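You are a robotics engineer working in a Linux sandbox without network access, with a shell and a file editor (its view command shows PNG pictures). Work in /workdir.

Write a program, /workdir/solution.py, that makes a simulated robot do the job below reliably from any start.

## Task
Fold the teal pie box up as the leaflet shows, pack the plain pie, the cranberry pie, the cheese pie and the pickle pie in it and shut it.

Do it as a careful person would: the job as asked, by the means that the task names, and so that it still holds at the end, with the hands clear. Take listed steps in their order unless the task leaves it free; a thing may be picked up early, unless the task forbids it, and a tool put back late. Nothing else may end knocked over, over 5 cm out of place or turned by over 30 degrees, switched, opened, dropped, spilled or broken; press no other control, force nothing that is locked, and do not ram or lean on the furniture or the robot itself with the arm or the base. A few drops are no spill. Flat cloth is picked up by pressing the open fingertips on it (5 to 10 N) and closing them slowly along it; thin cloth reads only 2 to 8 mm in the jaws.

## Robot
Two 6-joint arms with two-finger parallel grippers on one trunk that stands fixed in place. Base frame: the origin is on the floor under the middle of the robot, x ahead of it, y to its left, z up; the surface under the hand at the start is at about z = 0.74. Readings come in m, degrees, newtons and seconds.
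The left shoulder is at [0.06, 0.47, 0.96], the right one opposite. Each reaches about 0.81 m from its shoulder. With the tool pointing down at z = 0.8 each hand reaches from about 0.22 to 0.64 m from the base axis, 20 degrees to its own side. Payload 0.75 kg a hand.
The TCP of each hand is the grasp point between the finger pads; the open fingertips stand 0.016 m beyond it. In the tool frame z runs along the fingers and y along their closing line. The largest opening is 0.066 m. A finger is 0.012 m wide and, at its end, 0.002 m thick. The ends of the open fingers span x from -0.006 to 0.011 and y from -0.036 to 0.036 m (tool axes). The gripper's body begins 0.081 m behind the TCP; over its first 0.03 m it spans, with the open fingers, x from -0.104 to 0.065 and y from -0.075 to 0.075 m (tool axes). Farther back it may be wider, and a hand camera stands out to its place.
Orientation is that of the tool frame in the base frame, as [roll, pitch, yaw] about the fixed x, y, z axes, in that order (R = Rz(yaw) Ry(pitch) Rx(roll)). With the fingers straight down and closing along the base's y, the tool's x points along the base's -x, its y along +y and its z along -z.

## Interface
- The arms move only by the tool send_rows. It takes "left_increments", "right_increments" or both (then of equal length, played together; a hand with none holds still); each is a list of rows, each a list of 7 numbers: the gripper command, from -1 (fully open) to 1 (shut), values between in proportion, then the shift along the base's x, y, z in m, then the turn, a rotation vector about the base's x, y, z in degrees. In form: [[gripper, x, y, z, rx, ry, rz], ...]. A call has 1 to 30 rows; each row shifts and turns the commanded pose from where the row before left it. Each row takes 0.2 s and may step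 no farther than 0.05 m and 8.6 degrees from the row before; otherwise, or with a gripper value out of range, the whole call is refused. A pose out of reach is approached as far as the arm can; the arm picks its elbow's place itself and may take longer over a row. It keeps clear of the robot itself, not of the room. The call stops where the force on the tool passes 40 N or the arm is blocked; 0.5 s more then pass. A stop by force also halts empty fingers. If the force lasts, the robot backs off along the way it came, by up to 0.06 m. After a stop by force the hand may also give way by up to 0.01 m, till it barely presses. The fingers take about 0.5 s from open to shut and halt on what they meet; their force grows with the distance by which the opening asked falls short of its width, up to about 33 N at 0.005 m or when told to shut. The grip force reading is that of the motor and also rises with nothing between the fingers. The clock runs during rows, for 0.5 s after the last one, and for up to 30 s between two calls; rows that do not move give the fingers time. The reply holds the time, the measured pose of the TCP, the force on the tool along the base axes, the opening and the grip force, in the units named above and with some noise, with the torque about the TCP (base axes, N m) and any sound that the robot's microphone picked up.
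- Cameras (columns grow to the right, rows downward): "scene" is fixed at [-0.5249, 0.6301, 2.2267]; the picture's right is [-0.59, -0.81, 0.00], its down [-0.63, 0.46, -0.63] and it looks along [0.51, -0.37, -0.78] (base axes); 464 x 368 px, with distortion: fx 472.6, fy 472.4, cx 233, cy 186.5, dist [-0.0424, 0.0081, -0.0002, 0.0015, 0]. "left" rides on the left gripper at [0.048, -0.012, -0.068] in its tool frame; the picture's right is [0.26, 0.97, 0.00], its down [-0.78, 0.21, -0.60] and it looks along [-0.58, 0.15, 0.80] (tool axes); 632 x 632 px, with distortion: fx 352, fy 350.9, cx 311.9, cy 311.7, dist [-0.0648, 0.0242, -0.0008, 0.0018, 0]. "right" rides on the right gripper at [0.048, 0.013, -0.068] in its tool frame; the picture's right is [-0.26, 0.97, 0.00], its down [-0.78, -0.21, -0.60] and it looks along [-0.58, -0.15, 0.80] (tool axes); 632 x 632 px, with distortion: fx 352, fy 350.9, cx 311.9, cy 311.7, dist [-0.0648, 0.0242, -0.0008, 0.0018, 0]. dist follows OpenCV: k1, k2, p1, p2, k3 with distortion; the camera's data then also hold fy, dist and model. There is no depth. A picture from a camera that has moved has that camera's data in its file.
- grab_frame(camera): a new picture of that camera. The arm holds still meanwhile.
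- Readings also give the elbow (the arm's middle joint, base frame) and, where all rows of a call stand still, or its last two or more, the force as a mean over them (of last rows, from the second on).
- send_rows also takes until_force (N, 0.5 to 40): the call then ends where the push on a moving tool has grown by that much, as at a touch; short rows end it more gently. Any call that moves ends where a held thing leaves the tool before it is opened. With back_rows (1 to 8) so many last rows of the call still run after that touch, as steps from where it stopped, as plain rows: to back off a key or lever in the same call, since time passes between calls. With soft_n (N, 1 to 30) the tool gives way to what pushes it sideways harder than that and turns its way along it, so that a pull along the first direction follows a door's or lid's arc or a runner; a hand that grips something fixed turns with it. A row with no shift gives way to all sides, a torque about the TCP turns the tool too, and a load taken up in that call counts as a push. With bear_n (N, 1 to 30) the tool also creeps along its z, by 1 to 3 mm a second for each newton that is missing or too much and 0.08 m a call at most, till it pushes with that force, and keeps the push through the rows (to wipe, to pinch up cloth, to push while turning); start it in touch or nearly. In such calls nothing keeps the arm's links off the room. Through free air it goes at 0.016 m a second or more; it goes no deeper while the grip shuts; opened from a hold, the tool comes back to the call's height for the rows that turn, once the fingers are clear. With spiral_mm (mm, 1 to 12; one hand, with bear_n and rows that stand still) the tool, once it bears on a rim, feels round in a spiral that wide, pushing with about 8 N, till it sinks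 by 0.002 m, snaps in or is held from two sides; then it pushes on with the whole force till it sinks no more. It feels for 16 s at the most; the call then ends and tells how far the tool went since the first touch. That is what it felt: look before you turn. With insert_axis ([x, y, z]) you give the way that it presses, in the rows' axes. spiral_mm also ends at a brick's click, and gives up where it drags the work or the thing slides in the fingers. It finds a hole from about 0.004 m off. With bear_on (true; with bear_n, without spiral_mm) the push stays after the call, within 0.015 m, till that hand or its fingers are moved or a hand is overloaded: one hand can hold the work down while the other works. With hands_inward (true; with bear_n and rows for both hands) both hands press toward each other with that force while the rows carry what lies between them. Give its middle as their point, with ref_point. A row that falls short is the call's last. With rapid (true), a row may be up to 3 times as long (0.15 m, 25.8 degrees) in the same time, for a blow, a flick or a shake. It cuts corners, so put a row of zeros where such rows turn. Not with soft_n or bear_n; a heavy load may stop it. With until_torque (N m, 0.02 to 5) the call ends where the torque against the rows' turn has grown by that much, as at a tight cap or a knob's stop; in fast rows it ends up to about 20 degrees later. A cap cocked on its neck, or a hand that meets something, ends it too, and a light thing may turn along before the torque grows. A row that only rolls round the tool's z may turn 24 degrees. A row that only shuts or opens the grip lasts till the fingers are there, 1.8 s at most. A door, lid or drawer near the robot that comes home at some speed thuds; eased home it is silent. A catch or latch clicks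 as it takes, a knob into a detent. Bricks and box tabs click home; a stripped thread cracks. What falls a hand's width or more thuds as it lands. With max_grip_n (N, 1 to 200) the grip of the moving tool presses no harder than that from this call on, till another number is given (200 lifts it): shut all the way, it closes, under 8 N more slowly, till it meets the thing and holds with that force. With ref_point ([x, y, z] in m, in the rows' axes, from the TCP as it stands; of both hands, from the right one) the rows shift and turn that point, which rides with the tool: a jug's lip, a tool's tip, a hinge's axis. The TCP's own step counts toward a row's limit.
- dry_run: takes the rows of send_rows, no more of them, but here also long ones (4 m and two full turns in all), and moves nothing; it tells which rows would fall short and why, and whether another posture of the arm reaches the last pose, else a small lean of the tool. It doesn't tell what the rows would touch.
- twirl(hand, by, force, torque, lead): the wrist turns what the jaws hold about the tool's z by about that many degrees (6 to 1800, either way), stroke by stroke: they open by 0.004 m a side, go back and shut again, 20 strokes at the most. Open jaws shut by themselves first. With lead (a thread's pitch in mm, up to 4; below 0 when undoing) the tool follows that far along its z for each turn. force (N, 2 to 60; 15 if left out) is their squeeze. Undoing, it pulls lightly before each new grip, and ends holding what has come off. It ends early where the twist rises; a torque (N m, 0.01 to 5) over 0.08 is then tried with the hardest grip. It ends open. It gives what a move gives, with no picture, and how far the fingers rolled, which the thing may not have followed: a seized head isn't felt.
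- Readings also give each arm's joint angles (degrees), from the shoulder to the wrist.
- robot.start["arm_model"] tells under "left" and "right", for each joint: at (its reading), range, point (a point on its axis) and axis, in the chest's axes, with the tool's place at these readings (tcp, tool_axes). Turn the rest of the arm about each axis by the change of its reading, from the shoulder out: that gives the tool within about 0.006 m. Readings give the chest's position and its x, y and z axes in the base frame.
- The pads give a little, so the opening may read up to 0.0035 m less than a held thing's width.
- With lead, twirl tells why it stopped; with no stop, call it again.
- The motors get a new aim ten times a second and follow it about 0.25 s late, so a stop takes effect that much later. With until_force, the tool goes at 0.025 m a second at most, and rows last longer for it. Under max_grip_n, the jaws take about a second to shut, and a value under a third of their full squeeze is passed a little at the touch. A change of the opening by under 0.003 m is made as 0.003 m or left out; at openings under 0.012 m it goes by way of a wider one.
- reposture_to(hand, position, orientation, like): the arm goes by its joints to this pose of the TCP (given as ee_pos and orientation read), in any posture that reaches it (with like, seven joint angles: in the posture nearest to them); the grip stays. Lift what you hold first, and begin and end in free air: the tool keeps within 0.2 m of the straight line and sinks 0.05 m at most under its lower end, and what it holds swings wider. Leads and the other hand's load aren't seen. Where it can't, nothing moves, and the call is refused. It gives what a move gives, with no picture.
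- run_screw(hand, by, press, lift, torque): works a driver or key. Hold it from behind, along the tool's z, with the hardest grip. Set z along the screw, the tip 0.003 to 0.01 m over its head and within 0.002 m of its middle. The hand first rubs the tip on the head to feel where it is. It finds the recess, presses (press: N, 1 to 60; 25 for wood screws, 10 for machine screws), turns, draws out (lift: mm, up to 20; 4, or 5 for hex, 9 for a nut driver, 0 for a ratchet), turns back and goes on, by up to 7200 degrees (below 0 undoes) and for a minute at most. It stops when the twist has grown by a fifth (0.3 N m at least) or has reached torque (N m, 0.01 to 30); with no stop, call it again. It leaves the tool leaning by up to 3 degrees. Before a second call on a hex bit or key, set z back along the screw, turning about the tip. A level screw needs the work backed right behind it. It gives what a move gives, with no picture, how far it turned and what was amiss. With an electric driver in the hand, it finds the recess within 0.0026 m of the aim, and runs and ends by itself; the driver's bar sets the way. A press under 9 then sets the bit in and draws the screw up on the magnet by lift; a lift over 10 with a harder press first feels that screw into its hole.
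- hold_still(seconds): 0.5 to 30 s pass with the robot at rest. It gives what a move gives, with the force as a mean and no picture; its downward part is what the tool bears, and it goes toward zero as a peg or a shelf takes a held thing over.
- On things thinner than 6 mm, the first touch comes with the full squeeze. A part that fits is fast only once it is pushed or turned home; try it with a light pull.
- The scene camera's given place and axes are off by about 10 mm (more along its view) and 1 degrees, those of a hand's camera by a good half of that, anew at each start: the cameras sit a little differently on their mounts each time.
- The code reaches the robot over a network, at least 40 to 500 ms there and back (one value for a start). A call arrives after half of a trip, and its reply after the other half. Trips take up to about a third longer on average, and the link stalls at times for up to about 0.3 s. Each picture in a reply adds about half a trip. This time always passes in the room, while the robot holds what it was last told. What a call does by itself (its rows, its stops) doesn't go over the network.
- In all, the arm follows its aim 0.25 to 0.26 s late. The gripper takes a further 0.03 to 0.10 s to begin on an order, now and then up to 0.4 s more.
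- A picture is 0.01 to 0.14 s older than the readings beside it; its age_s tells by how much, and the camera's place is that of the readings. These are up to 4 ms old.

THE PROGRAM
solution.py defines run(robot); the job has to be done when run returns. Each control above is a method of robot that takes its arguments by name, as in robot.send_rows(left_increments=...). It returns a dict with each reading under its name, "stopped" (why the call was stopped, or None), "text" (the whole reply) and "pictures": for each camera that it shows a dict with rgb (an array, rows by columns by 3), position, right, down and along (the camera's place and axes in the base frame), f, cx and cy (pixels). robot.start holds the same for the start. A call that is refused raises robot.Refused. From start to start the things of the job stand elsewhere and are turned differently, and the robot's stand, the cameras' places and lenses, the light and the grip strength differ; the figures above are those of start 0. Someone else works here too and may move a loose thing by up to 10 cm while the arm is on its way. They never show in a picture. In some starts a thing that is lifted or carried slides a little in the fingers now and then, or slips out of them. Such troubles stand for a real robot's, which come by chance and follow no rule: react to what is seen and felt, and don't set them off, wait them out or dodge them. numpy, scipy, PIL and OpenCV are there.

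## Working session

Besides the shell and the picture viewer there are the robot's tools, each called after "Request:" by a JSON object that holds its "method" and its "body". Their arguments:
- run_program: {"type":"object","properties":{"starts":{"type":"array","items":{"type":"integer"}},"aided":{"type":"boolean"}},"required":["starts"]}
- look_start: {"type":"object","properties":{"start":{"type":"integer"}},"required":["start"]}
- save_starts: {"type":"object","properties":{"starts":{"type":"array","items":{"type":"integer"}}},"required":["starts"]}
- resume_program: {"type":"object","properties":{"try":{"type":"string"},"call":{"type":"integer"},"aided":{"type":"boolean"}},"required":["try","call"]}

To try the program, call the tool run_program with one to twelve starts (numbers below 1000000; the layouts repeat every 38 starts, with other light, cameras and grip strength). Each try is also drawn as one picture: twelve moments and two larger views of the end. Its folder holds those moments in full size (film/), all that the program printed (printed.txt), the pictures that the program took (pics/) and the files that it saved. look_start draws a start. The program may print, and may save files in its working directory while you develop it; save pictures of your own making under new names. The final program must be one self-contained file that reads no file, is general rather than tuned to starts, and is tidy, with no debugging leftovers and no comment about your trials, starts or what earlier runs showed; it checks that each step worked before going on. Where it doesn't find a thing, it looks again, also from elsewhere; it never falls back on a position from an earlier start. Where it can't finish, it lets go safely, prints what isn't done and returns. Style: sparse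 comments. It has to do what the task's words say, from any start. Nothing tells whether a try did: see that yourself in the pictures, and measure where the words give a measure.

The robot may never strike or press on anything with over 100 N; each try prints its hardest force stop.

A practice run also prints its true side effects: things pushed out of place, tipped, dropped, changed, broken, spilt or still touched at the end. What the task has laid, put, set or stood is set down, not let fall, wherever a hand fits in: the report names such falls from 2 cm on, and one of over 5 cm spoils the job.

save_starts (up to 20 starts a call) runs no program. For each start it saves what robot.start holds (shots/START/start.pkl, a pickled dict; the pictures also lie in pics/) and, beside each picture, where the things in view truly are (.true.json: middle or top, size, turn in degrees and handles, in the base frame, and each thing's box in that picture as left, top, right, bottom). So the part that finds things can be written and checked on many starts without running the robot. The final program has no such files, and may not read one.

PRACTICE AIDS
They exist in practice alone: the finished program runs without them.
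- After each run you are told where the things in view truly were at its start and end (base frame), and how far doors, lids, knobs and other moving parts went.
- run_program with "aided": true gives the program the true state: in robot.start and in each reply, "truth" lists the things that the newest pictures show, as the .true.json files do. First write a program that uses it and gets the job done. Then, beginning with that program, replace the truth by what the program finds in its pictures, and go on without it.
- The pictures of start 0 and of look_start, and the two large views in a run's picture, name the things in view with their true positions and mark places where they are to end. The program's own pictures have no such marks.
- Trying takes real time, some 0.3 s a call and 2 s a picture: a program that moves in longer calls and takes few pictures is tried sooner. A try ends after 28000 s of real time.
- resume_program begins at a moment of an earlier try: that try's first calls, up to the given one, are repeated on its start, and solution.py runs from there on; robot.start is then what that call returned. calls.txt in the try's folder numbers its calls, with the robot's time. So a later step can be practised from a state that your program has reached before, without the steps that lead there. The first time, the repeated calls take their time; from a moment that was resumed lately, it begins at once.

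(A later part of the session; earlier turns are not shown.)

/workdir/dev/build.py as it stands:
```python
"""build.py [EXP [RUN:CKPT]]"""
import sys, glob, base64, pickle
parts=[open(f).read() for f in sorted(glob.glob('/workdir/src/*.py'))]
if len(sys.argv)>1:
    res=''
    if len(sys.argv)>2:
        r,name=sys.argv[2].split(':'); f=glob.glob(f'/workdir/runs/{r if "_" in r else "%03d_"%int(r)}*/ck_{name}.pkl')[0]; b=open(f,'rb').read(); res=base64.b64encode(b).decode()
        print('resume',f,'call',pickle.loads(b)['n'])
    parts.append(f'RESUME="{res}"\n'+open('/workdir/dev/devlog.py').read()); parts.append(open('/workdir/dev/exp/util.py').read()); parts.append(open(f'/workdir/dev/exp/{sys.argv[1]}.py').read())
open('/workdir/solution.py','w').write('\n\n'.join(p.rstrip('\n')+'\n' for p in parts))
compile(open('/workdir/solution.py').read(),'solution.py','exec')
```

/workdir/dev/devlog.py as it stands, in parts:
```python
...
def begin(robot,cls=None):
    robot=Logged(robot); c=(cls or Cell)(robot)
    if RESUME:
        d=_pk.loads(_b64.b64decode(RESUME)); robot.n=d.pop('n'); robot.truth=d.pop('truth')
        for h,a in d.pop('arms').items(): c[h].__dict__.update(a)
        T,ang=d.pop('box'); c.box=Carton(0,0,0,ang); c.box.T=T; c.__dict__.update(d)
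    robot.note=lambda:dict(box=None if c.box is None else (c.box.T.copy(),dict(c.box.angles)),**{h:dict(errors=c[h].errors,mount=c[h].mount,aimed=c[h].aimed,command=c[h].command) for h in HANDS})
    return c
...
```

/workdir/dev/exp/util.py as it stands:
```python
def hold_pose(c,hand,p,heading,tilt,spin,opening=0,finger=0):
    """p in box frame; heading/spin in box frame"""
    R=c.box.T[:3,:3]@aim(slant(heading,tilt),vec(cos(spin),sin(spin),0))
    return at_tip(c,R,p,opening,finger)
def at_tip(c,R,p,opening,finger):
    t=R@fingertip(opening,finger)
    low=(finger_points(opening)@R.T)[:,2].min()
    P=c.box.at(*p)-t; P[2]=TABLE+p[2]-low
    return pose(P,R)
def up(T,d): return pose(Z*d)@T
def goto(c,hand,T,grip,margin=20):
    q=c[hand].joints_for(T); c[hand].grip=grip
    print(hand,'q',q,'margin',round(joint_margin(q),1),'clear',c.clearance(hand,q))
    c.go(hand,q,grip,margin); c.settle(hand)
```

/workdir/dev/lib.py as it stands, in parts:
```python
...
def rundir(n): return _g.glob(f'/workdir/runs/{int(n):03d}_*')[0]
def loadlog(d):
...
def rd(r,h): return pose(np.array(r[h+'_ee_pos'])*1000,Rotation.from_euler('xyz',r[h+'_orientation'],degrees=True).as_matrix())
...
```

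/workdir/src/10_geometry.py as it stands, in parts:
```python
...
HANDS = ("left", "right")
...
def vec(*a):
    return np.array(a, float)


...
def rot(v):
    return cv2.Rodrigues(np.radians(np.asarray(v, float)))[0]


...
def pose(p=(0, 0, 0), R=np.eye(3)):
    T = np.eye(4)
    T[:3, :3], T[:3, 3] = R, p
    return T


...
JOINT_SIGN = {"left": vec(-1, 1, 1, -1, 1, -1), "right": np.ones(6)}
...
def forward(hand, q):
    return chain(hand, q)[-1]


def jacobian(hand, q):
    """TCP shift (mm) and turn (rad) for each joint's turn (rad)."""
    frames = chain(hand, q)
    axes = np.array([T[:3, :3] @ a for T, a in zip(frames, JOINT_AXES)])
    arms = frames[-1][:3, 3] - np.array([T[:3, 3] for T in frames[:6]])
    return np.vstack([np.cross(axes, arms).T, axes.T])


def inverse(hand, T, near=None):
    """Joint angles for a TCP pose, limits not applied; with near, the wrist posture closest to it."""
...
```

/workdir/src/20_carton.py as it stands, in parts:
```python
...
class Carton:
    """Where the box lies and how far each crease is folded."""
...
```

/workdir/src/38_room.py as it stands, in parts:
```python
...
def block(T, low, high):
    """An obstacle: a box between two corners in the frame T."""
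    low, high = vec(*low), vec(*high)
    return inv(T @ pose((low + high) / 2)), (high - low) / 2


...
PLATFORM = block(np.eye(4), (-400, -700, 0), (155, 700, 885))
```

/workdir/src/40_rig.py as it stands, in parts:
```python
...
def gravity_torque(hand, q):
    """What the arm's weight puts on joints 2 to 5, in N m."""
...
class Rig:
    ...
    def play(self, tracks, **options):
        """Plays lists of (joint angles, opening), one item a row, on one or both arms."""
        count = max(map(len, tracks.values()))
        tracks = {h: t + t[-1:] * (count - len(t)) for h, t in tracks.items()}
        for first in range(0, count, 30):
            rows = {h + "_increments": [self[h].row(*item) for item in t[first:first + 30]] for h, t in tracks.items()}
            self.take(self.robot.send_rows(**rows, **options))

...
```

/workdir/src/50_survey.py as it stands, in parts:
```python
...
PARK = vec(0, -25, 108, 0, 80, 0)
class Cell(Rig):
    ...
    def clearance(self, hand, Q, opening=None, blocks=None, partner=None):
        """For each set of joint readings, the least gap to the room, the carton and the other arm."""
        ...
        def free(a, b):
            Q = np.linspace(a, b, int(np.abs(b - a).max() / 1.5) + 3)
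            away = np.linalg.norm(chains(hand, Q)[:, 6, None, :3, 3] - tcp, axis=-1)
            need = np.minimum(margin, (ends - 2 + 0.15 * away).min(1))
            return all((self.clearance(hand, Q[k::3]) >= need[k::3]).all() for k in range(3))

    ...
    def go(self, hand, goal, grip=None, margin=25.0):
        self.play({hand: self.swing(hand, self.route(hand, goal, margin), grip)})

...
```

Request:
{"method": "resume_program", "body": {"try": "008_start27", "call": 28, "aided": true}}

```text
start 27: the program ran to its end; ended at 116 s after 33 calls; force stops 0; side effects: pie box is still touched; picture: runs/009_start27/film.png
truly, at the start (base frame, m): teal pie box middle [0.365, 0.06, 0.741], turned -12.0 degrees; plain pie middle [0.466, -0.345, 0.76], turned 100.0 degrees; teal pie box inside top [0.366, 0.062, 0.743], turned -12.0 degrees; cranberry pie middle [0.45, -0.258, 0.76], turned 140.0 degrees; cheese pie middle [0.379, -0.36, 0.76], turned -180.0 degrees; pickle pie middle [0.363, -0.274, 0.76], turned -140.0 degrees; teal pie box left front ear middle [0.235, -0.032, 0.741], turned to -0.0 degrees (shut 90.0, open 0.0); teal pie box left side middle [0.258, 0.082, 0.741], turned to 0.0 degrees (shut 90.0, open 0.0); teal pie box front wall middle [0.342, -0.052, 0.741], turned to -0.0 degrees (shut 90.0, open 0.0); teal pie box wall top middle [0.337, -0.077, 0.741], turned to 0.0 degrees (shut 90.0, open 0.0); teal pie box inner wall middle [0.332, -0.102, 0.741], turned to 0.0 degrees (shut 90.0, open 0.0); pie tray middle [0.415, -0.309, 0.744], turned 100.0 degrees; teal pie box right front ear middle [0.449, -0.076, 0.741], turned to -0.0 degrees (shut 90.0, open 0.0); teal pie box left back ear middle [0.281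, 0.194, 0.741], turned to 0.0 degrees (shut 90.0, open 0.0); teal pie box right side middle [0.472, 0.039, 0.741], turned to 0.0 degrees (shut 90.0, open 0.0); teal pie box back wall middle [0.388, 0.172, 0.741], turned to -0.0 degrees (shut 90.0, open 0.0)
truly, at the end (base frame, m): teal pie box middle [0.364, 0.064, 0.741], turned -10.0 degrees; plain pie middle [0.466, -0.345, 0.76], turned 100.0 degrees; teal pie box inside top [0.365, 0.066, 0.743], turned -10.0 degrees; cranberry pie middle [0.45, -0.258, 0.76], turned 140.0 degrees; cheese pie middle [0.379, -0.36, 0.76], turned -180.0 degrees; teal pie box front wall middle [0.344, -0.048, 0.742], turned to 0.0 degrees (shut 90.0, open 0.0); teal pie box wall top middle [0.34, -0.074, 0.742], turned to -0.0 degrees (shut 90.0, open 0.0); teal pie box inner wall middle [0.335, -0.099, 0.742], turned to -0.0 degrees (shut 90.0, open 0.0); teal pie box right side middle [0.472, 0.045, 0.742], turned to 1.3 degrees (shut 90.0, open 0.0); teal pie box right back ear middle [0.492, 0.157, 0.742], turned to 0.0 degrees (shut 90.0, open 0.0); teal pie box left front ear middle [0.237, -0.032, 0.742], turned to 0.0 degrees (shut 90.0, open 0.0); teal pie box right front ear middle [0.451, -0.07, 0.742], turned to 0.0 degrees (shut 90.0, open 0.0); teal pie box left side middle [0.257, 0.083, 0.742], turned to 0.0 degrees (shut 90.0, open 0.0); teal pie box back wall middle [0.385, 0.177, 0.741], turned to -0.0 degrees (shut 90.0, open 0.0); pie box leaflet middle [0.679, 0.113, 0.873], turned -100.0 degrees; teal pie box right lid wing middle [0.502, 0.269, 0.742], turned to 0.0 degrees (shut 90.0, open 0.0)
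truly, parts that move: teal pie box left front ear turns from 90 (shut) to 0 (open) degrees: -0 at the start, -0 to -0 on the way, 0 at the end; teal pie box left side turns from 90 (shut) to 0 (open) degrees: 0 at the start, 0 to 0 on the way, 0 at the end; teal pie box front wall turns from 90 (shut) to 0 (open) degrees: -0 at the start, -0 to -0 on the way, 0 at the end; teal pie box wall top turns from 90 (shut) to 0 (open) degrees: 0 at the start, 0 to 0 on the way, -0 at the end; teal pie box inner wall turns from 90 (shut) to 0 (open) degrees: 0 at the start, 0 to 0 on the way, -0 at the end; teal pie box right front ear turns from 90 (shut) to 0 (open) degrees: -0 at the start, -0 to -0 on the way, 0 at the end; teal pie box left back ear turns from 90 (shut) to 0 (open) degrees: 0 at the start, 0 to 0 on the way, 0 at the end; teal pie box right side turns from 90 (shut) to 0 (open) degrees: 0 at the start, 0 to 1.3 on the way, 1.3 at the end
 lag [-1.8 -1.9 -8.2] F [ 0.4 -1.   2.4] || 
34 press -4 r tip [  1.3 -69.9   7.9] lag [-1.3 -0.1 -7.3] F [-0.7 -1.9  2.9] || 
35 press -8 r tip [  1.  -70.1   5. ] lag [-1.1  0.1 -8.4] F [-1.3 -2.9  5.6] || 
36 press -12 r tip [  1.4 -69.1   4.7] lag [ -1.4  -0.9 -12. ] F [-2.8 -6.8 11.8] || 
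left q [ -27.4   66.    41.7  -44.    81.6 -104.6] margin 4.0 clear [20.]
40 above l tip [118.   39.9  31.9] lag [0.5 0.  0.1] F [-10.6   2.3   2.4] | r tip [  2.1 -68.1   4.7] lag [ -2.1  -1.9 -12. ] F [-2.2 -5.1  9.6] || box [367.  63. 741.] yaw -11.0 tilt 0 
42 down l tip [120.2  40.3  13.1] lag [-1.7 -0.3 -3. ] F [-14.3   5.7   6.9] | r tip [  2.2 -68.    4.7] lag [ -2.2  -2.  -12. ] F [-2.1 -4.1  9.1] || box [367.  63. 741.] yaw -11.0 tilt 0 
44 touch l tip [114.6  41.7  13.5] lag [-7.1 -1.6 -3.4] F [12.5 -3.4 -1. ] | r tip [  2.2 -67.9   4.6] lag [ -2.2  -2.1 -12. ] F [-3.4 -4.6  9.9] || box [367.  63. 741.] yaw -11.0 tilt 0 
46 preload l tip [109.7  43.   13.4] lag [-8.1 -2.9 -2.3] F [11.9 -3.2 -2.4] | r tip [  2.2 -67.9   4.6] lag [ -2.2  -2.1 -12. ] F [-1.7 -6.2  9.4] || box [367.  63. 741.] yaw -11.0 tilt 0 
CKPT pre 46
48 arc 10 l tip [106.2  46.1  14.4] lag [-4.7 -6.1  4.5] F [ 7.5 -0.5 -5. ] | r tip [  1.5 -67.4   4.8] lag [ -1.6  -2.7 -12.1] F [-1.3 -2.5  7.9] || box [365.  64. 742.] yaw -10.0 tilt 0 side+=0
50 arc 20 l tip [103.1  42.7  22.4] lag [-3.4 -2.7  2.9] F [11.5 -3.5 -4.8] | r tip [  1.5 -67.3   4.8] lag [ -1.5  -2.8 -12.1] F [-1.5 -4.   7.9] || box [364.  64. 742.] yaw -10.0 tilt 0 side+=1
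52 arc 35 l tip [100.   42.1  31.6] lag [-5.1 -2.1  2.8] F [11.4 -3.  -3.7] | r tip [  1.5 -67.2   4.8] lag [ -1.5  -2.9 -12.1] F [-1.2 -4.8  9. ] || box [364.  64. 742.] yaw -10.0 tilt 0 side+=1
54 arc 50 l tip [94.6 41.8 39.2] lag [-6.5 -1.8  2.7] F [11.5 -2.7 -3.1] | r tip [  1.5 -67.2   4.7] lag [ -1.5  -2.9 -12. ] F [-1.7 -3.9  9.9] || box [364.  64. 741.] yaw -10.0 tilt 0 side+=1
56 arc 70 l tip [83.9 41.8 45.9] lag [-7.5 -1.8  2.8] F [10.6 -2.3 -3. ] | r tip [  1.6 -67.1   4.7] lag [ -1.6  -2.9 -12. ] F [-2.1 -4.3  9.2] || box [364.  64. 741.] yaw -10.0 tilt 0 side+=1
58 arc 90 l tip [72.3 41.4 49.6] lag [-9.3 -1.4  1.4] F [ 9.  -2.2 -2.6] | r tip [  1.6 -67.    4.7] lag [ -1.6  -3.  -12. ] F [-1.3 -4.   9.6] || box [364.  64. 741.] yaw -10.0 tilt 0 side+=1
61 off l tip [108.2  43.3  81.3] lag [-6.7 -3.3  0.7] F [-10.4   2.7   1.7] | r tip [  1.6 -67.    4.7] lag [ -1.6  -3.  -12. ] F [-2.6 -4.2  9.7] || box [364.  64. 741.] yaw -10.0 tilt 0 side+=1
```

```bash
cd /workdir && cat > dev/an5.py <<'EOF'
exec(open('/workdir/dev/lib.py').read())
L=loadlog(rundir(8))+loadlog(rundir(9))[1:]
rows=[]
prev={}
for e in L:
    r=e['reply']
    if 'left_ee_pos' not in r or e['note'] is None: continue
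    for h in HANDS:
        q=inverse(h,rd(r,h),np.delete(r[h+'_joint angles'],2)*JOINT_SIGN[h]); cm=e['note'][h]['command']
        if e['name']=='send_rows' and h+'_increments' in e['kw']:
            J=jacobian(h,q); tau=J.T@np.r_[np.array(r[h+'_force'])/1000,r[h+'_moment']]
            print(e['n'],h[0],'d',cm-q,'moved',q-prev.get(h,q),'tau',tau,'g',gravity_torque(h,q))
            rows.append((cm-q,tau))
        prev[h]=q
D,T=map(np.array,zip(*rows))
for j in range(6):
    k=np.polyfit(np.radians(D[:,j]),T[:,j],1); print(j,k,np.std(T[:,j]-np.polyval(k,np.radians(D[:,j]))))
EOF
python3 dev/an5.py
```

```text
1 l d [ 0.38 -0.45 -0.16 -0.53 -0.27  0.28] moved [0. 0. 0. 0. 0. 0.] tau [-0.72  0.24 -1.88 -0.23 -1.33 -0.01] g [ 6.6   3.83 -0.1   0.18]
3 l d [ 0.15  0.73 -1.19 -1.11  0.01  0.25] moved [ -0.84  29.9  -43.36  -3.62  28.07 -27.92] tau [ 0.05  0.73  2.21  0.05  1.81 -0.  ] g [ 9.08  3.82 -0.07 -0.01]
5 l d [ 0.72 -0.11  0.28 -3.92  0.49  4.22] moved [ 18.71 -37.52  67.48 -51.55 -52.58  34.79] tau [ 0.33  0.44 -1.3  -0.13 -0.69  0.03] g [5.45 3.47 0.18 0.11]
7 l d [ 0.72  0.82  0.07 -2.03  0.26  3.2 ] moved [  7.24 -18.23  21.02   3.54  -3.63  39.85] tau [ 0.24  0.31 -1.09 -0.22 -0.49 -0.08] g [3.38 3.39 0.12 0.17]
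9 l d [-0.89  0.65  0.29  2.84 -1.38 -2.43] moved [-30.01  13.09 -28.15  62.32  24.55  69.95] tau [ 0.58  0.62  2.14 -0.1   1.06 -0.05] g [ 5.22  3.79 -0.11  0.22]
11 l d [-0.18  0.61  0.32  3.17 -2.19 -2.71] moved [ 6.91 23.92 -9.95 19.31  0.48 38.48] tau [ 0.71  0.33  1.9  -0.32  1.05 -0.05] g [ 7.01  3.18 -0.2  -0.01]
13 l d [-1.28 -0.55  1.76  1.39 -1.44 -2.04] moved [ 60.87 -52.25   7.17 -37.25  30.06 -54.99] tau [-0.12 -0.11 -1.45 -0.03 -1.03  0.08] g [2.36 4.05 0.02 0.25]
14 r d [ 0.46  0.23  0.08 -0.83 -0.29  0.62] moved [ 48.32  43.46 -32.41   4.72 -28.83 -24.41] tau [ 0.2  -1.14 -0.92  0.1  -0.21 -0.03] g [ 7.89  3.98 -0.06  0.24]
16 r d [ 0.59 -0.9   0.   -0.93  0.54  0.97] moved [ 20.2  -19.6   34.8  -38.59 -11.58  36.16] tau [ 0.84  0.47 -1.59 -0.03 -1.16  0.02] g [5.61 3.62 0.23 0.14]
18 r d [-0.24 -0.2  -0.81  0.95 -0.1  -0.06] moved [ -7.49  49.12 -66.2   23.09   9.77  59.75] tau [-0.73  1.    2.56 -0.09  2.1  -0.08] g [9.9  4.02 0.15 0.24]
20 r d [-0.26 -1.33  1.42  1.14 -1.43 -0.16] moved [-5.45  0.57 -9.82  9.91 26.57 34.66] tau [-0.02  1.77  2.84 -0.01  2.38  0.03] g [9.76 3.86 0.06 0.02]
22 r d [-0.11 -1.05  0.86  3.03 -0.41 -2.63] moved [-22.91 -44.71  83.74  67.58 -43.82 -11.47] tau [-0.78  0.44 -1.02  0.09 -0.7  -0.08] g [ 5.61  3.1  -0.28 -0.14]
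24 r d [ 0.42  0.1  -1.34 -1.02  0.23  0.49] moved [   9.63    6.11  -31.89  -34.28    5.17 -140.36] tau [-0.    0.61  2.34 -0.29  1.32  0.09] g [ 7.2   4.08 -0.26  0.28]
25 r d [ 0.56 -0.16  0.33 -1.16 -1.52  1.71] moved [  9.49  24.24  -9.82  -2.16 -20.6  -70.49] tau [ 0.13 -0.55 -0.42  0.   -0.05 -0.05] g [ 8.84  3.72 -0.17  0.29]
27 r d [-0.42 -0.8   0.64 -0.15  0.17  0.02] moved [-57.14 -67.73  21.51 -28.91  63.28 104.79] tau [-0.13 -0.33 -1.9   0.   -1.17  0.02] g [ 2.39  3.95 -0.02  0.26]
28 r d [ 0.13  0.31  0.24 -0.41  0.06  0.08] moved [ 0.28 -0.47 10.27 -1.29 -8.45  6.48] tau [ 0.06 -0.31 -0.5   0.07 -0.06 -0.01] g [ 2.45  4.07 -0.    0.24]
29 r d [ 0.38  0.1  -0.16  2.4  -2.11 -1.97] moved [  54.98   61.35   -7.11   42.23  -65.67 -152.33] tau [ 0.28 -0.64  0.72 -0.07  0.5  -0.04] g [ 7.53  2.89 -0.11  0.15]
30 r d [ 0.57 -0.55  0.14  1.06 -2.07 -0.33] moved [-0.04  0.12 -0.07  3.03 -1.55 -2.98] tau [-0.12  0.18 -0.03 -0.03  0.01 -0.02] g [ 7.55  2.91 -0.1   0.15]
31 r d [ 0.69 -1.14  0.43  0.94 -1.99 -0.44] moved [ 0.07 -0.03  0.01 -0.61 -0.35  1.16] tau [ 0.11  0.9   0.05 -0.02 -0.   -0.02] g [ 7.55  2.91 -0.1   0.16]
32 r d [ 0.6  -1.6   0.43  0.83 -1.63 -0.13] moved [ 0.22 -0.15  0.29 -0.13 -0.36 -0.18] tau [-0.71  0.63 -1.38 -0.02 -0.69 -0.05] g [ 7.54  2.91 -0.1   0.16]
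33 r d [ 0.62 -0.01  0.11  1.29 -1.62 -0.75] moved [ -0.02   1.98  -0.09  13.62  -1.94 -13.68] tau [-0.27 -1.05 -0.33 -0.07 -0.01 -0.07] g [ 7.6   2.82 -0.1   0.09]
34 r d [ 0.55  0.07  0.02  5.06 -1.66 -4.39] moved [ 0.07  0.5  -0.01 -1.1  -0.2   0.93] tau [ 0.14 -1.09 -0.01 -0.06  0.2  -0.07] g [ 7.61  2.79 -0.09  0.09]
35 r d [ 0.56  0.27 -0.12  5.   -1.7  -4.24] moved [-0.01  0.39  0.03  2.84 -0.18 -2.95] tau [ 0.19 -2.33 -0.39 -0.02  0.21 -0.05] g [ 7.62  2.77 -0.09  0.07]
36 r d [ 0.52  0.7  -0.23  4.83 -1.57 -4.05] moved [ 0.04  0.16 -0.01  3.03 -0.31 -3.1 ] tau [ 0.27 -4.81 -0.59 -0.    0.4  -0.05] g [ 7.62  2.77 -0.09  0.06]
37 l d [ 0.18  2.29 -4.17 -1.11  1.57 -0.45] moved [ -29.32   90.11  -61.8   -41.28   -1.56 -106.2 ] tau [-0.86  0.24  1.44  0.2   1.62  0.03] g [ 9.67  3.53  0.38 -0.15]
38 l d [ 0.39  2.47 -4.41 -1.21  1.67 -0.16] moved [ 0.07  1.03 -2.73 -0.57  0.99 -0.41] tau [-0.21 -0.42 -0.04 -0.05  0.32  0.04] g [ 9.74  3.58  0.39 -0.14]
39 l d [ 0.41  2.55 -4.53 -1.3   1.75 -0.09] moved [ 0.22  0.31 -0.67 -0.11  0.21  0.14] tau [-1.79  0.35  1.8   0.09  2.05 -0.01] g [ 9.76  3.58  0.39 -0.14]
41 l d [ 0.23  2.79 -4.52 -0.99  1.34 -0.13] moved [ 0.23  2.53 -1.21 -0.6  -1.19  1.81] tau [-1.14 -1.12  1.8   0.12  3.1  -0.02] g [ 9.8   3.56  0.39 -0.15]
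43 l d [-0.18  0.55 -2.22 -0.62  1.12 -0.12] moved [ 0.08 -2.68  5.62 -0.89 -2.74  2.12] tau [ 1.8  -1.86 -3.06 -0.49 -2.5   0.05] g [ 9.67  3.5   0.39 -0.16]
45 l d [-0.32  0.39 -2.06 -0.74  1.1   0.01] moved [-0.05 -1.55  3.19 -0.17 -1.34  0.83] tau [ 1.66 -0.95 -2.61 -0.35 -2.38  0.08] g [ 9.58  3.46  0.38 -0.16]
47 l d [-0.42 -0.23 -2.12 -0.92  1.11  0.14] moved [ 0.1  -0.34  0.41  0.54  0.89 -1.14] tau [ 1.96  1.33 -0.73  0.34 -1.82 -0.02] g [ 9.56  3.44  0.38 -0.17]
49 l d [-0.03 -0.09 -2.06 -0.98  1.07  0.28] moved [-0.44 -1.34  1.06  0.05  0.07 -0.23] tau [ 1.56  0.51 -1.94 -0.06 -2.54  0.01] g [ 9.52  3.45  0.38 -0.17]
51 l d [ 0.   -0.33 -1.48 -1.35  0.53  0.91] moved [-0.18 -1.91  1.97  0.01 -0.29 -0.02] tau [ 1.74  0.13 -2.08 -0.1  -2.36 -0.01] g [ 9.46  3.45  0.38 -0.17]
53 l d [-0.06 -0.34 -1.49 -1.21  0.79  0.63] moved [-0.16 -2.38  3.33 -0.35 -1.09  0.89] tau [ 1.9  -0.15 -2.3  -0.17 -2.32  0.03] g [ 9.34  3.43  0.37 -0.17]
55 l d [-0.12 -0.53 -1.18 -1.23  0.58  0.57] moved [-0.33 -3.01  4.76 -0.42 -1.44  1.08] tau [ 1.86  0.03 -2.13 -0.06 -2.14  0.01] g [ 9.16  3.39  0.37 -0.17]
57 l d [-0.13 -0.48 -0.94 -1.31  0.56  0.63] moved [-0.45 -2.85  4.97 -0.53 -2.05  1.28] tau [ 1.52  0.05 -1.93 -0.16 -1.81  0.  ] g [ 8.96  3.33  0.36 -0.18]
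60 l d [ 0.22  1.4  -2.37 -0.8   1.06  0.37] moved [  1.29   4.91 -16.48   2.18   9.61  -7.32] tau [-1.57  0.22  1.92  0.11  2.06  0.03] g [ 9.48  3.61  0.39 -0.13]
0 [-34.9    0.33] 0.9260630084051871
1 [-16.82  -0.1 ] 1.0962488236424803
2 [-8.74 -0.39] 1.6341104683085284
3 [ 0.07 -0.05] 0.15547777008034888
4 [-11.04  -0.18] 1.5027569723817917
5 [ 0.45 -0.01] 0.04306765244646913
```

```bash
cd /workdir && cat > dev/an5.py <<'EOF'
exec(open('/workdir/dev/lib.py').read())
from scipy.optimize import least_squares
L=loadlog(rundir(8))+loadlog(rundir(9))[1:]
for h in HANDS:
    data=[]; prev=None
    for e in L:
        r=e['reply']
        if 'left_ee_pos' not in r: continue
        q=inverse(h,rd(r,h),np.delete(r[h+'_joint angles'],2)*JOINT_SIGN[h])
        if prev is None: print('start',r[h+'_ee_pos'],r[h+'_orientation'])
        elif e['name']=='send_rows' and h+'_increments' in e['kw']:
            cm=e['note'][h]['command']; rows=np.array(e['kw'][h+'_increments'])[-3:]
            T=forward(h,cm); T0=T.copy()
            for w in rows[::-1]: T0=pose(T0[:3,3]-w[1:4]*1000,rot(-w[4:])@T0[:3,:3])
            J=jacobian(h,q); tau=J.T@np.r_[np.array(r[h+'_force'])/1000,r[h+'_moment']]
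            data.append((e['n'],q,T,cm-inverse(h,T0,cm),tau))
        prev=q
    def dq(x): return np.array([inverse(h,pose(T[:3,3]+x[:3],T[:3,:3]@rot(x[3:6])),q)-q for n,q,T,m,t in data])
    M=np.array([d[3] for d in data]); free=np.array([d[0]<34 or (h=='left' and d[0] not in (41,43,45,47)) for d in data]); ok=(np.abs(M)>0.7)&free[:,None]
    s=least_squares(lambda x:((dq(x)-x[6:]*np.sign(M))[ok]),np.zeros(12),loss='soft_l1',f_scale=0.2); print(h,s.x)
    for d,e in zip(data,dq(s.x)): print(d[0],'d',e,'lastmove',d[3],'tau',d[4],'q',d[1][[1,2,4]].round())
EOF
python3 dev/an5.py
```

```text
start [0.2877, 0.0119, 1.0421] [179.0, -0.5, 179.7]
left [-1.07  0.7   8.54  1.13 -0.64  0.23  0.08  1.13  0.54  0.33  0.14  0.26]
1 d [-0.05 -1.68  0.22  0.56 -0.4  -0.46] lastmove [  0.51  -4.26  11.21   1.02 -10.89  -7.41] tau [-0.72  0.24 -1.88 -0.23 -1.33 -0.01] q [16. 92. 55.]
3 d [-0.34 -0.38 -0.72  0.11  0.13 -0.15] lastmove [ -0.19   8.06 -11.86  -0.99   7.61  -7.63] tau [ 0.05  0.73  2.21  0.05  1.81 -0.  ] q [46. 49. 83.]
5 d [ 0.01 -1.63  0.25 -0.37 -0.14  0.24] lastmove [ 3.15 -6.14 11.34 -9.06 -8.61  6.36] tau [ 0.33  0.44 -1.3  -0.13 -0.69  0.03] q [  8. 117.  30.]
7 d [ 0.15 -1.1   0.32  0.14 -0.21  0.49] lastmove [ 3.1  -7.41  8.92  2.09 -1.66 16.64] tau [ 0.24  0.31 -1.09 -0.22 -0.49 -0.08] q [-10. 138.  27.]
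9 d [-0.29 -0.3  -0.47  0.54 -0.2   0.22] lastmove [-3.47  1.26 -3.    7.47  2.5   7.15] tau [ 0.58  0.62  2.14 -0.1   1.06 -0.05] q [  3. 109.  51.]
11 d [ 0.08 -0.23 -0.66  0.75 -0.3   0.13] lastmove [ 2.18  7.16 -2.98  5.89 -0.1  11.46] tau [ 0.71  0.33  1.9  -0.32  1.05 -0.05] q [ 27. 100.  52.]
13 d [-0.06 -0.93  0.53 -0.13 -0.44 -0.43] lastmove [ 7.65 -5.5   0.52 -4.42  3.18 -6.31] tau [-0.12 -0.11 -1.45 -0.03 -1.03  0.08] q [-25. 107.  82.]
37 d [-0.07 -0.25 -1.25 -0.29  0.2  -0.27] lastmove [ -2.74   9.1   -6.63  -4.4    0.16 -10.46] tau [-0.86  0.24  1.44  0.2   1.62  0.03] q [64. 45. 80.]
38 d [ 0.15 -0.21 -1.19 -0.38  0.2   0.16] lastmove [ 0.29  1.21 -2.97 -0.67  1.08 -0.12] tau [-0.21 -0.42 -0.04 -0.05  0.32  0.04] q [66. 43. 81.]
39 d [ 0.17 -0.18 -1.21 -0.49  0.24  0.28] lastmove [ 0.23  0.39 -0.78 -0.21  0.29  0.21] tau [-1.79  0.35  1.8   0.09  2.05 -0.01] q [66. 42. 81.]
41 d [-0.   -0.16 -0.71 -0.25 -0.39  0.42] lastmove [-0.    1.35 -0.56 -0.08 -0.61  0.51] tau [-1.14 -1.12  1.8   0.12  3.1  -0.02] q [68. 41. 80.]
43 d [-0.43 -1.96  0.65  0.13 -0.29  0.03] lastmove [-0.25 -2.47  5.1  -0.39 -2.17  1.56] tau [ 1.8  -1.86 -3.06 -0.49 -2.5   0.05] q [66. 46. 77.]
45 d [-0.56 -2.01  0.56  0.01 -0.22  0.04] lastmove [-0.14 -1.27  2.49 -0.22 -1.01  0.71] tau [ 1.66 -0.95 -2.61 -0.35 -2.38  0.08] q [64. 50. 76.]
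47 d [-0.67 -2.57  0.38 -0.14 -0.15  0.13] lastmove [-0.   -0.71  0.26  0.28  0.47 -0.62] tau [ 1.96  1.33 -0.73  0.34 -1.82 -0.02] q [64. 50. 77.]
49 d [-0.28 -2.37  0.3  -0.18 -0.14  0.22] lastmove [-0.04 -0.9   0.84  0.01  0.03 -0.07] tau [ 1.56  0.51 -1.94 -0.06 -2.54  0.01] q [62. 51. 77.]
51 d [-0.25 -2.52  0.66 -0.54 -0.6   0.74] lastmove [-0.07 -1.07  1.25 -0.16 -0.18  0.26] tau [ 1.74  0.13 -2.08 -0.1  -2.36 -0.01] q [61. 53. 77.]
53 d [-0.31 -2.44  0.42 -0.38 -0.26  0.36] lastmove [-0.11 -1.18  1.62 -0.1  -0.4   0.22] tau [ 1.9  -0.15 -2.3  -0.17 -2.32  0.03] q [58. 56. 76.]
55 d [-0.38 -2.52  0.48 -0.38 -0.39  0.15] lastmove [-0.17 -1.34  2.11 -0.19 -0.68  0.41] tau [ 1.86  0.03 -2.13 -0.06 -2.14  0.01] q [55. 61. 74.]
57 d [-0.41 -2.42  0.54 -0.45 -0.34  0.09] lastmove [-0.2  -1.18  2.17 -0.27 -0.86  0.56] tau [ 1.52  0.05 -1.93 -0.16 -1.81  0.  ] q [52. 66. 72.]
60 d [-0.03 -0.7  -0.44  0.09  0.09  0.2 ] lastmove [ 0.37  1.98 -5.82  0.52  3.17 -2.24] tau [-1.57  0.22  1.92  0.11  2.06  0.03] q [57. 50. 82.]
start [0.3335, -0.4455, 1.0525] [-179.8, -0.8, -180.0]
right [ 1.69  0.34  2.75 -0.09 -0.71 -0.06  0.16  0.06  0.2   0.27  0.23  0.07]
14 d [ 0.2  -0.05  0.15 -0.38 -0.71  0.1 ] lastmove [  2.15   4.03   7.98  -0.58 -12.14   1.31] tau [ 0.2  -1.14 -0.92  0.1  -0.21 -0.03] q [28. 76. 59.]
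16 d [ 0.26 -1.35  0.15 -0.88 -0.08  0.46] lastmove [  6.78  -6.4   11.57 -12.9   -3.58  12.17] tau [ 0.84  0.47 -1.59 -0.03 -1.16  0.02] q [  8. 110.  48.]
18 d [-0.15 -0.29 -1.02  0.16 -0.04  0.33] lastmove [ -1.41   8.52 -11.66   4.31   1.53  10.36] tau [-0.73  1.    2.56 -0.09  2.1  -0.08] q [57. 44. 58.]
20 d [-0.15 -0.57 -0.59  0.42 -0.   -0.03] lastmove [-1.82 -0.19 -2.53  3.36  8.41 11.52] tau [-0.02  1.77  2.84 -0.01  2.38  0.03] q [58. 34. 84.]
22 d [-0.09 -1.17 -0.1   0.73 -0.02 -0.28] lastmove [-3.25 -6.19 11.75  9.92 -6.05 -1.91] tau [-0.78  0.44 -1.02  0.09 -0.7  -0.08] q [ 13. 118.  40.]
24 d [ 0.16 -0.   -1.4  -0.22  0.02 -0.26] lastmove [  1.17   1.2   -3.11  -3.05   0.04 -16.73] tau [-0.    0.61  2.34 -0.29  1.32  0.09] q [19. 86. 45.]
25 d [ 0.14 -0.13 -0.24  0.3  -0.54  0.12] lastmove [ 2.29  8.39  1.    3.57 -9.45 -3.39] tau [ 0.13 -0.55 -0.42  0.   -0.05 -0.05] q [44. 76. 25.]
27 d [-0.49 -0.81  0.25  0.04 -0.13 -0.1 ] lastmove [-7.43 -6.17  2.1  -2.06  6.71 11.17] tau [-0.13 -0.33 -1.9   0.   -1.17  0.02] q [-24.  98.  88.]
28 d [ 0.13  0.22 -0.08 -0.32 -0.24  0.01] lastmove [  3.31   2.69   9.18  -0.86 -10.79   2.82] tau [ 0.06 -0.31 -0.5   0.07 -0.06 -0.01] q [-25. 108.  80.]
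29 d [-0.07 -0.02 -0.78  1.78 -0.69 -1.69] lastmove [  5.71   6.33  -0.68   4.6   -7.02 -15.91] tau [ 0.28 -0.64  0.72 -0.07  0.5  -0.04] q [ 37. 101.  14.]
30 d [ 0.12 -0.68 -0.46  0.22 -0.65  0.17] lastmove [ 0.16 -0.53  0.24  1.69 -1.51 -1.34] tau [-0.12  0.18 -0.03 -0.03  0.01 -0.02] q [ 37. 101.  12.]
31 d [ 0.23 -1.28 -0.18  0.22 -0.57 -0.06] lastmove [ 0.19 -0.63  0.29 -0.73 -0.27  1.05] tau [ 0.11  0.9   0.05 -0.02 -0.   -0.02] q [ 37. 101.  12.]
32 d [ 0.14 -1.73 -0.18  0.13 -0.2   0.22] lastmove [ 0.13 -0.6   0.29 -0.24  0.01  0.12] tau [-0.71  0.63 -1.38 -0.02 -0.69 -0.05] q [ 37. 101.  12.]
33 d [ 0.16 -0.18 -0.45 -1.59 -0.27  1.76] lastmove [-0.    1.55 -0.22  6.59 -0.74 -6.68] tau [-0.27 -1.05 -0.33 -0.07 -0.01 -0.07] q [ 39. 101.  10.]
34 d [ 0.09 -0.11 -0.53  1.72 -0.33 -1.42] lastmove [-0.    0.59 -0.1   2.67 -0.24 -2.7 ] tau [ 0.14 -1.09 -0.01 -0.06  0.2  -0.07] q [ 39. 101.  10.]
35 d [ 0.1   0.08 -0.67  1.18 -0.39 -0.8 ] lastmove [ 0.    0.59 -0.11  2.78 -0.21 -2.81] tau [ 0.19 -2.33 -0.39 -0.02  0.21 -0.05] q [ 40. 101.   9.]
36 d [ 0.06  0.51 -0.76  0.52 -0.3  -0.11] lastmove [-0.    0.59 -0.12  2.87 -0.19 -2.91] tau [ 0.27 -4.81 -0.59 -0.    0.4  -0.05] q [ 40. 101.   9.]
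```

```bash
cd /workdir && cat > dev/exp/e3.py <<'EOF'
def run(robot):
    global PLAY
    PLAY=PLAY*1e-6
    c=begin(robot); c.box=Carton(380,100,0); c.fixtures=[PLATFORM, block(np.eye(4), (480, -700, 0), (900, 700, 1000))]
    rng=np.random.default_rng(1)
    for h in HANDS: c.go(h,PARK)
    for h in HANDS:
        s=1 if h=='right' else -1; n=0
        while n<10:
            q=vec(s*rng.uniform(20,75),rng.uniform(-20,66),rng.uniform(30,130),rng.uniform(-70,70),rng.uniform(25,100),rng.uniform(-120,120))
            T=forward(h,q)
            if T[2,2]>-0.5 or T[2,3]>950 or c.clearance(h,q)[0]<60: continue
            n+=1
            c.go(h,q,margin=40)
            for k in range(2):
                d=rng.choice([-1,1],6)*vec(1.5,3,3,3,3,3)
                c.play({h:[(q+d*t,66) for t in (0.5,1,1,0.7,0.4,0.2,0)]})
                c.play({h:[(q-d*t,66) for t in (0.5,1,1,0.7,0.4,0.2,0)]})
        c.go(h,PARK)
EOF
python3 dev/build.py e3
```

```text
(no output)
```

Request:
{"method": "run_program", "body": {"starts": [27,3,14], "aided": true}}

```text
start 27: the program ran to its end; ended at 283 s after 108 calls; force stops 0; side effects: none; picture: runs/010_start27/film.png
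truly, at the start (base frame, m): teal pie box middle [0.365, 0.06, 0.741], turned -12.0 degrees; plain pie middle [0.466, -0.345, 0.76], turned 100.0 degrees; teal pie box inside top [0.366, 0.062, 0.743], turned -12.0 degrees; cranberry pie middle [0.45, -0.258, 0.76], turned 140.0 degrees; cheese pie middle [0.379, -0.36, 0.76], turned -180.0 degrees; pickle pie middle [0.363, -0.274, 0.76], turned -140.0 degrees; teal pie box left front ear middle [0.235, -0.032, 0.741], turned to -0.0 degrees (shut 90.0, open 0.0); teal pie box left side middle [0.258, 0.082, 0.741], turned to 0.0 degrees (shut 90.0, open 0.0); teal pie box front wall middle [0.342, -0.052, 0.741], turned to -0.0 degrees (shut 90.0, open 0.0); teal pie box wall top middle [0.337, -0.077, 0.741], turned to 0.0 degrees (shut 90.0, open 0.0); teal pie box inner wall middle [0.332, -0.102, 0.741], turned to 0.0 degrees (shut 90.0, open 0.0); pie tray middle [0.415, -0.309, 0.744], turned 100.0 degrees; teal pie box right front ear middle [0.449, -0.076, 0.741], turned to -0.0 degrees (shut 90.0, open 0.0); teal pie box left back ear middle [0.281, 0.194, 0.741], turned to 0.0 degrees (shut 90.0, open 0.0); teal pie box right side middle [0.472, 0.039, 0.741], turned to 0.0 degrees (shut 90.0, open 0.0); teal pie box back wall middle [0.388, 0.172, 0.741], turned to -0.0 degrees (shut 90.0, open 0.0)
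truly, at the end (base frame, m): teal pie box middle [0.365, 0.06, 0.741], turned -12.0 degrees; plain pie middle [0.466, -0.345, 0.76], turned 100.0 degrees; teal pie box inside top [0.366, 0.062, 0.743], turned -12.0 degrees; cranberry pie middle [0.45, -0.258, 0.76], turned 140.0 degrees; cheese pie middle [0.379, -0.36, 0.76], turned -180.0 degrees; pickle pie middle [0.363, -0.274, 0.76], turned -140.0 degrees; teal pie box lid flap middle [0.431, 0.382, 0.741], turned to 0.0 degrees (shut 90.0, open 0.0); pie tray middle [0.415, -0.309, 0.744], turned 100.0 degrees; teal pie box left lid wing middle [0.313, 0.302, 0.741], turned to 0.0 degrees (shut 90.0, open 0.0); teal pie box lid middle [0.41, 0.279, 0.741], turned to 0.0 degrees (shut 90.0, open 0.0)
truly, parts that move: teal pie box left front ear turns from 90 (shut) to 0 (open) degrees: -0 at the start, -0 to -0 on the way, -0 at the end; teal pie box left side turns from 90 (shut) to 0 (open) degrees: 0 at the start, 0 to 0 on the way, 0 at the end; teal pie box front wall turns from 90 (shut) to 0 (open) degrees: -0 at the start, -0 to -0 on the way, -0 at the end; teal pie box wall top turns from 90 (shut) to 0 (open) degrees: 0 at the start, 0 to 0 on the way, 0 at the end; teal pie box inner wall turns from 90 (shut) to 0 (open) degrees: 0 at the start, 0 to 0 on the way, 0 at the end; teal pie box right front ear turns from 90 (shut) to 0 (open) degrees: -0 at the start, -0 to -0 on the way, -0 at the end; teal pie box left back ear turns from 90 (shut) to 0 (open) degrees: 0 at the start, 0 to 0 on the way, 0 at the end; teal pie box right side turns from 90 (shut) to 0 (open) degrees: 0 at the start, 0 to 0 on the way, 0 at the end

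start 3: the program ran to its end; ended at 296 s after 108 calls; force stops 0; side effects: none; picture: runs/010_start3/film.png
truly, at the start (base frame, m): teal pie box middle [0.469, 0.091, 0.741], turned -16.0 degrees; plain pie middle [0.408, -0.348, 0.76], turned -48.0 degrees; teal pie box inside top [0.469, 0.092, 0.743], turned -16.0 degrees; cranberry pie middle [0.466, -0.414, 0.76], turned -8.0 degrees; cheese pie middle [0.474, -0.289, 0.76], turned 32.0 degrees; pickle pie middle [0.532, -0.355, 0.76], turned 72.0 degrees; teal pie box left front ear middle [0.332, 0.008, 0.741], turned to -0.0 degrees (shut 90.0, open 0.0); teal pie box inner wall middle [0.424, -0.069, 0.741], turned to 0.0 degrees (shut 90.0, open 0.0); teal pie box wall top middle [0.43, -0.044, 0.741], turned to 0.0 degrees (shut 90.0, open 0.0); teal pie box front wall middle [0.437, -0.019, 0.741], turned to -0.0 degrees (shut 90.0, open 0.0); teal pie box left side middle [0.363, 0.12, 0.741], turned to 0.0 degrees (shut 90.0, open 0.0); pie tray middle [0.47, -0.351, 0.744], turned -48.0 degrees; teal pie box right front ear middle [0.542, -0.051, 0.741], turned to -0.0 degrees (shut 90.0, open 0.0); teal pie box left back ear middle [0.395, 0.23, 0.741], turned to 0.0 degrees (shut 90.0, open 0.0); teal pie box right side middle [0.574, 0.061, 0.741], turned to 0.0 degrees (shut 90.0, open 0.0); teal pie box back wall middle [0.5, 0.201, 0.741], turned to -0.0 degrees (shut 90.0, open 0.0)
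truly, at the end (base frame, m): teal pie box middle [0.469, 0.091, 0.741], turned -16.0 degrees; plain pie middle [0.408, -0.348, 0.76], turned -48.0 degrees; teal pie box inside top [0.469, 0.092, 0.743], turned -16.0 degrees; cranberry pie middle [0.466, -0.414, 0.76], turned -8.0 degrees; cheese pie middle [0.474, -0.289, 0.76], turned 32.0 degrees; pickle pie middle [0.532, -0.355, 0.76], turned 72.0 degrees; pie tray middle [0.47, -0.351, 0.744], turned -48.0 degrees; teal pie box left lid wing middle [0.434, 0.336, 0.741], turned to 0.0 degrees (shut 90.0, open 0.0); teal pie box lid flap middle [0.558, 0.406, 0.741], turned to 0.0 degrees (shut 90.0, open 0.0); teal pie box left back ear middle [0.395, 0.23, 0.741], turned to 0.0 degrees (shut 90.0, open 0.0); teal pie box lid middle [0.529, 0.306, 0.741], turned to 0.0 degrees (shut 90.0, open 0.0)
truly, parts that move: teal pie box left front ear turns from 90 (shut) to 0 (open) degrees: -0 at the start, -0 to -0 on the way, -0 at the end; teal pie box inner wall turns from 90 (shut) to 0 (open) degrees: 0 at the start, 0 to 0 on the way, 0 at the end; teal pie box wall top turns from 90 (shut) to 0 (open) degrees: 0 at the start, 0 to 0 on the way, 0 at the end; teal pie box front wall turns from 90 (shut) to 0 (open) degrees: -0 at the start, -0 to -0 on the way, -0 at the end; teal pie box left side turns from 90 (shut) to 0 (open) degrees: 0 at the start, 0 to 0 on the way, 0 at the end; teal pie box right front ear turns from 90 (shut) to 0 (open) degrees: -0 at the start, -0 to -0 on the way, -0 at the end; teal pie box left back ear turns from 90 (shut) to 0 (open) degrees: 0 at the start, 0 to 0 on the way, 0 at the end; teal pie box right side turns from 90 (shut) to 0 (open) degrees: 0 at the start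, 0 to 0 on the way, 0 at the end

start 14: the program ran to its end; ended at 276 s after 108 calls; force stops 0; side effects: none; picture: runs/010_start14/film.png
truly, at the start (base frame, m): teal pie box middle [0.433, 0.189, 0.741], turned 14.0 degrees; plain pie middle [0.459, -0.246, 0.76], turned 91.0 degrees; teal pie box inside top [0.432, 0.191, 0.743], turned 14.0 degrees; cranberry pie middle [0.458, -0.158, 0.76], turned 131.0 degrees; cheese pie middle [0.371, -0.248, 0.76], turned 171.0 degrees; pickle pie middle [0.37, -0.16, 0.76], turned -149.0 degrees; teal pie box left side middle [0.326, 0.164, 0.741], turned to 0.0 degrees (shut 90.0, open 0.0); teal pie box front wall middle [0.459, 0.078, 0.741], turned to -0.0 degrees (shut 90.0, open 0.0); teal pie box left front ear middle [0.354, 0.05, 0.741], turned to -0.0 degrees (shut 90.0, open 0.0); pie tray middle [0.415, -0.203, 0.744], turned 91.0 degrees; teal pie box wall top middle [0.465, 0.053, 0.741], turned to -0.0 degrees (shut 90.0, open 0.0); teal pie box left back ear middle [0.3, 0.274, 0.741], turned to 0.0 degrees (shut 90.0, open 0.0); teal pie box back wall middle [0.406, 0.3, 0.741], turned to -0.0 degrees (shut 90.0, open 0.0); teal pie box inner wall middle [0.471, 0.028, 0.741], turned to 0.0 degrees (shut 90.0, open 0.0); teal pie box right side middle [0.539, 0.215, 0.741], turned to 0.0 degrees (shut 90.0, open 0.0); teal pie box right front ear middle [0.566, 0.101, 0.741], turned to -0.0 degrees (shut 90.0, open 0.0)
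truly, at the end (base frame, m): teal pie box middle [0.433, 0.189, 0.741], turned 14.0 degrees; plain pie middle [0.459, -0.246, 0.76], turned 91.0 degrees; teal pie box inside top [0.432, 0.191, 0.743], turned 14.0 degrees; cranberry pie middle [0.458, -0.158, 0.76], turned 131.0 degrees; cheese pie middle [0.371, -0.248, 0.76], turned 171.0 degrees; pickle pie middle [0.37, -0.16, 0.76], turned -149.0 degrees; teal pie box lid flap middle [0.356, 0.508, 0.741], turned to 0.0 degrees (shut 90.0, open 0.0); teal pie box lid middle [0.38, 0.406, 0.741], turned to 0.0 degrees (shut 90.0, open 0.0); teal pie box left lid wing middle [0.283, 0.386, 0.741], turned to 0.0 degrees (shut 90.0, open 0.0); teal pie box right lid wing middle [0.476, 0.432, 0.741], turned to 0.0 degrees (shut 90.0, open 0.0); teal pie box back wall middle [0.406, 0.3, 0.741], turned to -0.0 degrees (shut 90.0, open 0.0); teal pie box left back ear middle [0.3, 0.274, 0.741], turned to 0.0 degrees (shut 90.0, open 0.0); teal pie box right back ear middle [0.512, 0.325, 0.741], turned to 0.0 degrees (shut 90.0, open 0.0)
truly, parts that move: teal pie box left side turns from 90 (shut) to 0 (open) degrees: 0 at the start, 0 to 0 on the way, 0 at the end; teal pie box front wall turns from 90 (shut) to 0 (open) degrees: -0 at the start, -0 to -0 on the way, -0 at the end; teal pie box left front ear turns from 90 (shut) to 0 (open) degrees: -0 at the start, -0 to -0 on the way, -0 at the end; teal pie box wall top turns from 90 (shut) to 0 (open) degrees: -0 at the start, -0 to -0 on the way, -0 at the end; teal pie box left back ear turns from 90 (shut) to 0 (open) degrees: 0 at the start, 0 to 0 on the way, 0 at the end; teal pie box back wall turns from 90 (shut) to 0 (open) degrees: -0 at the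 start, -0 to -0 on the way, -0 at the end; teal pie box inner wall turns from 90 (shut) to 0 (open) degrees: 0 at the start, 0 to 0 on the way, 0 at the end; teal pie box right side turns from 90 (shut) to 0 (open) degrees: 0 at the start, 0 to 0 on the way, 0 at the end
```

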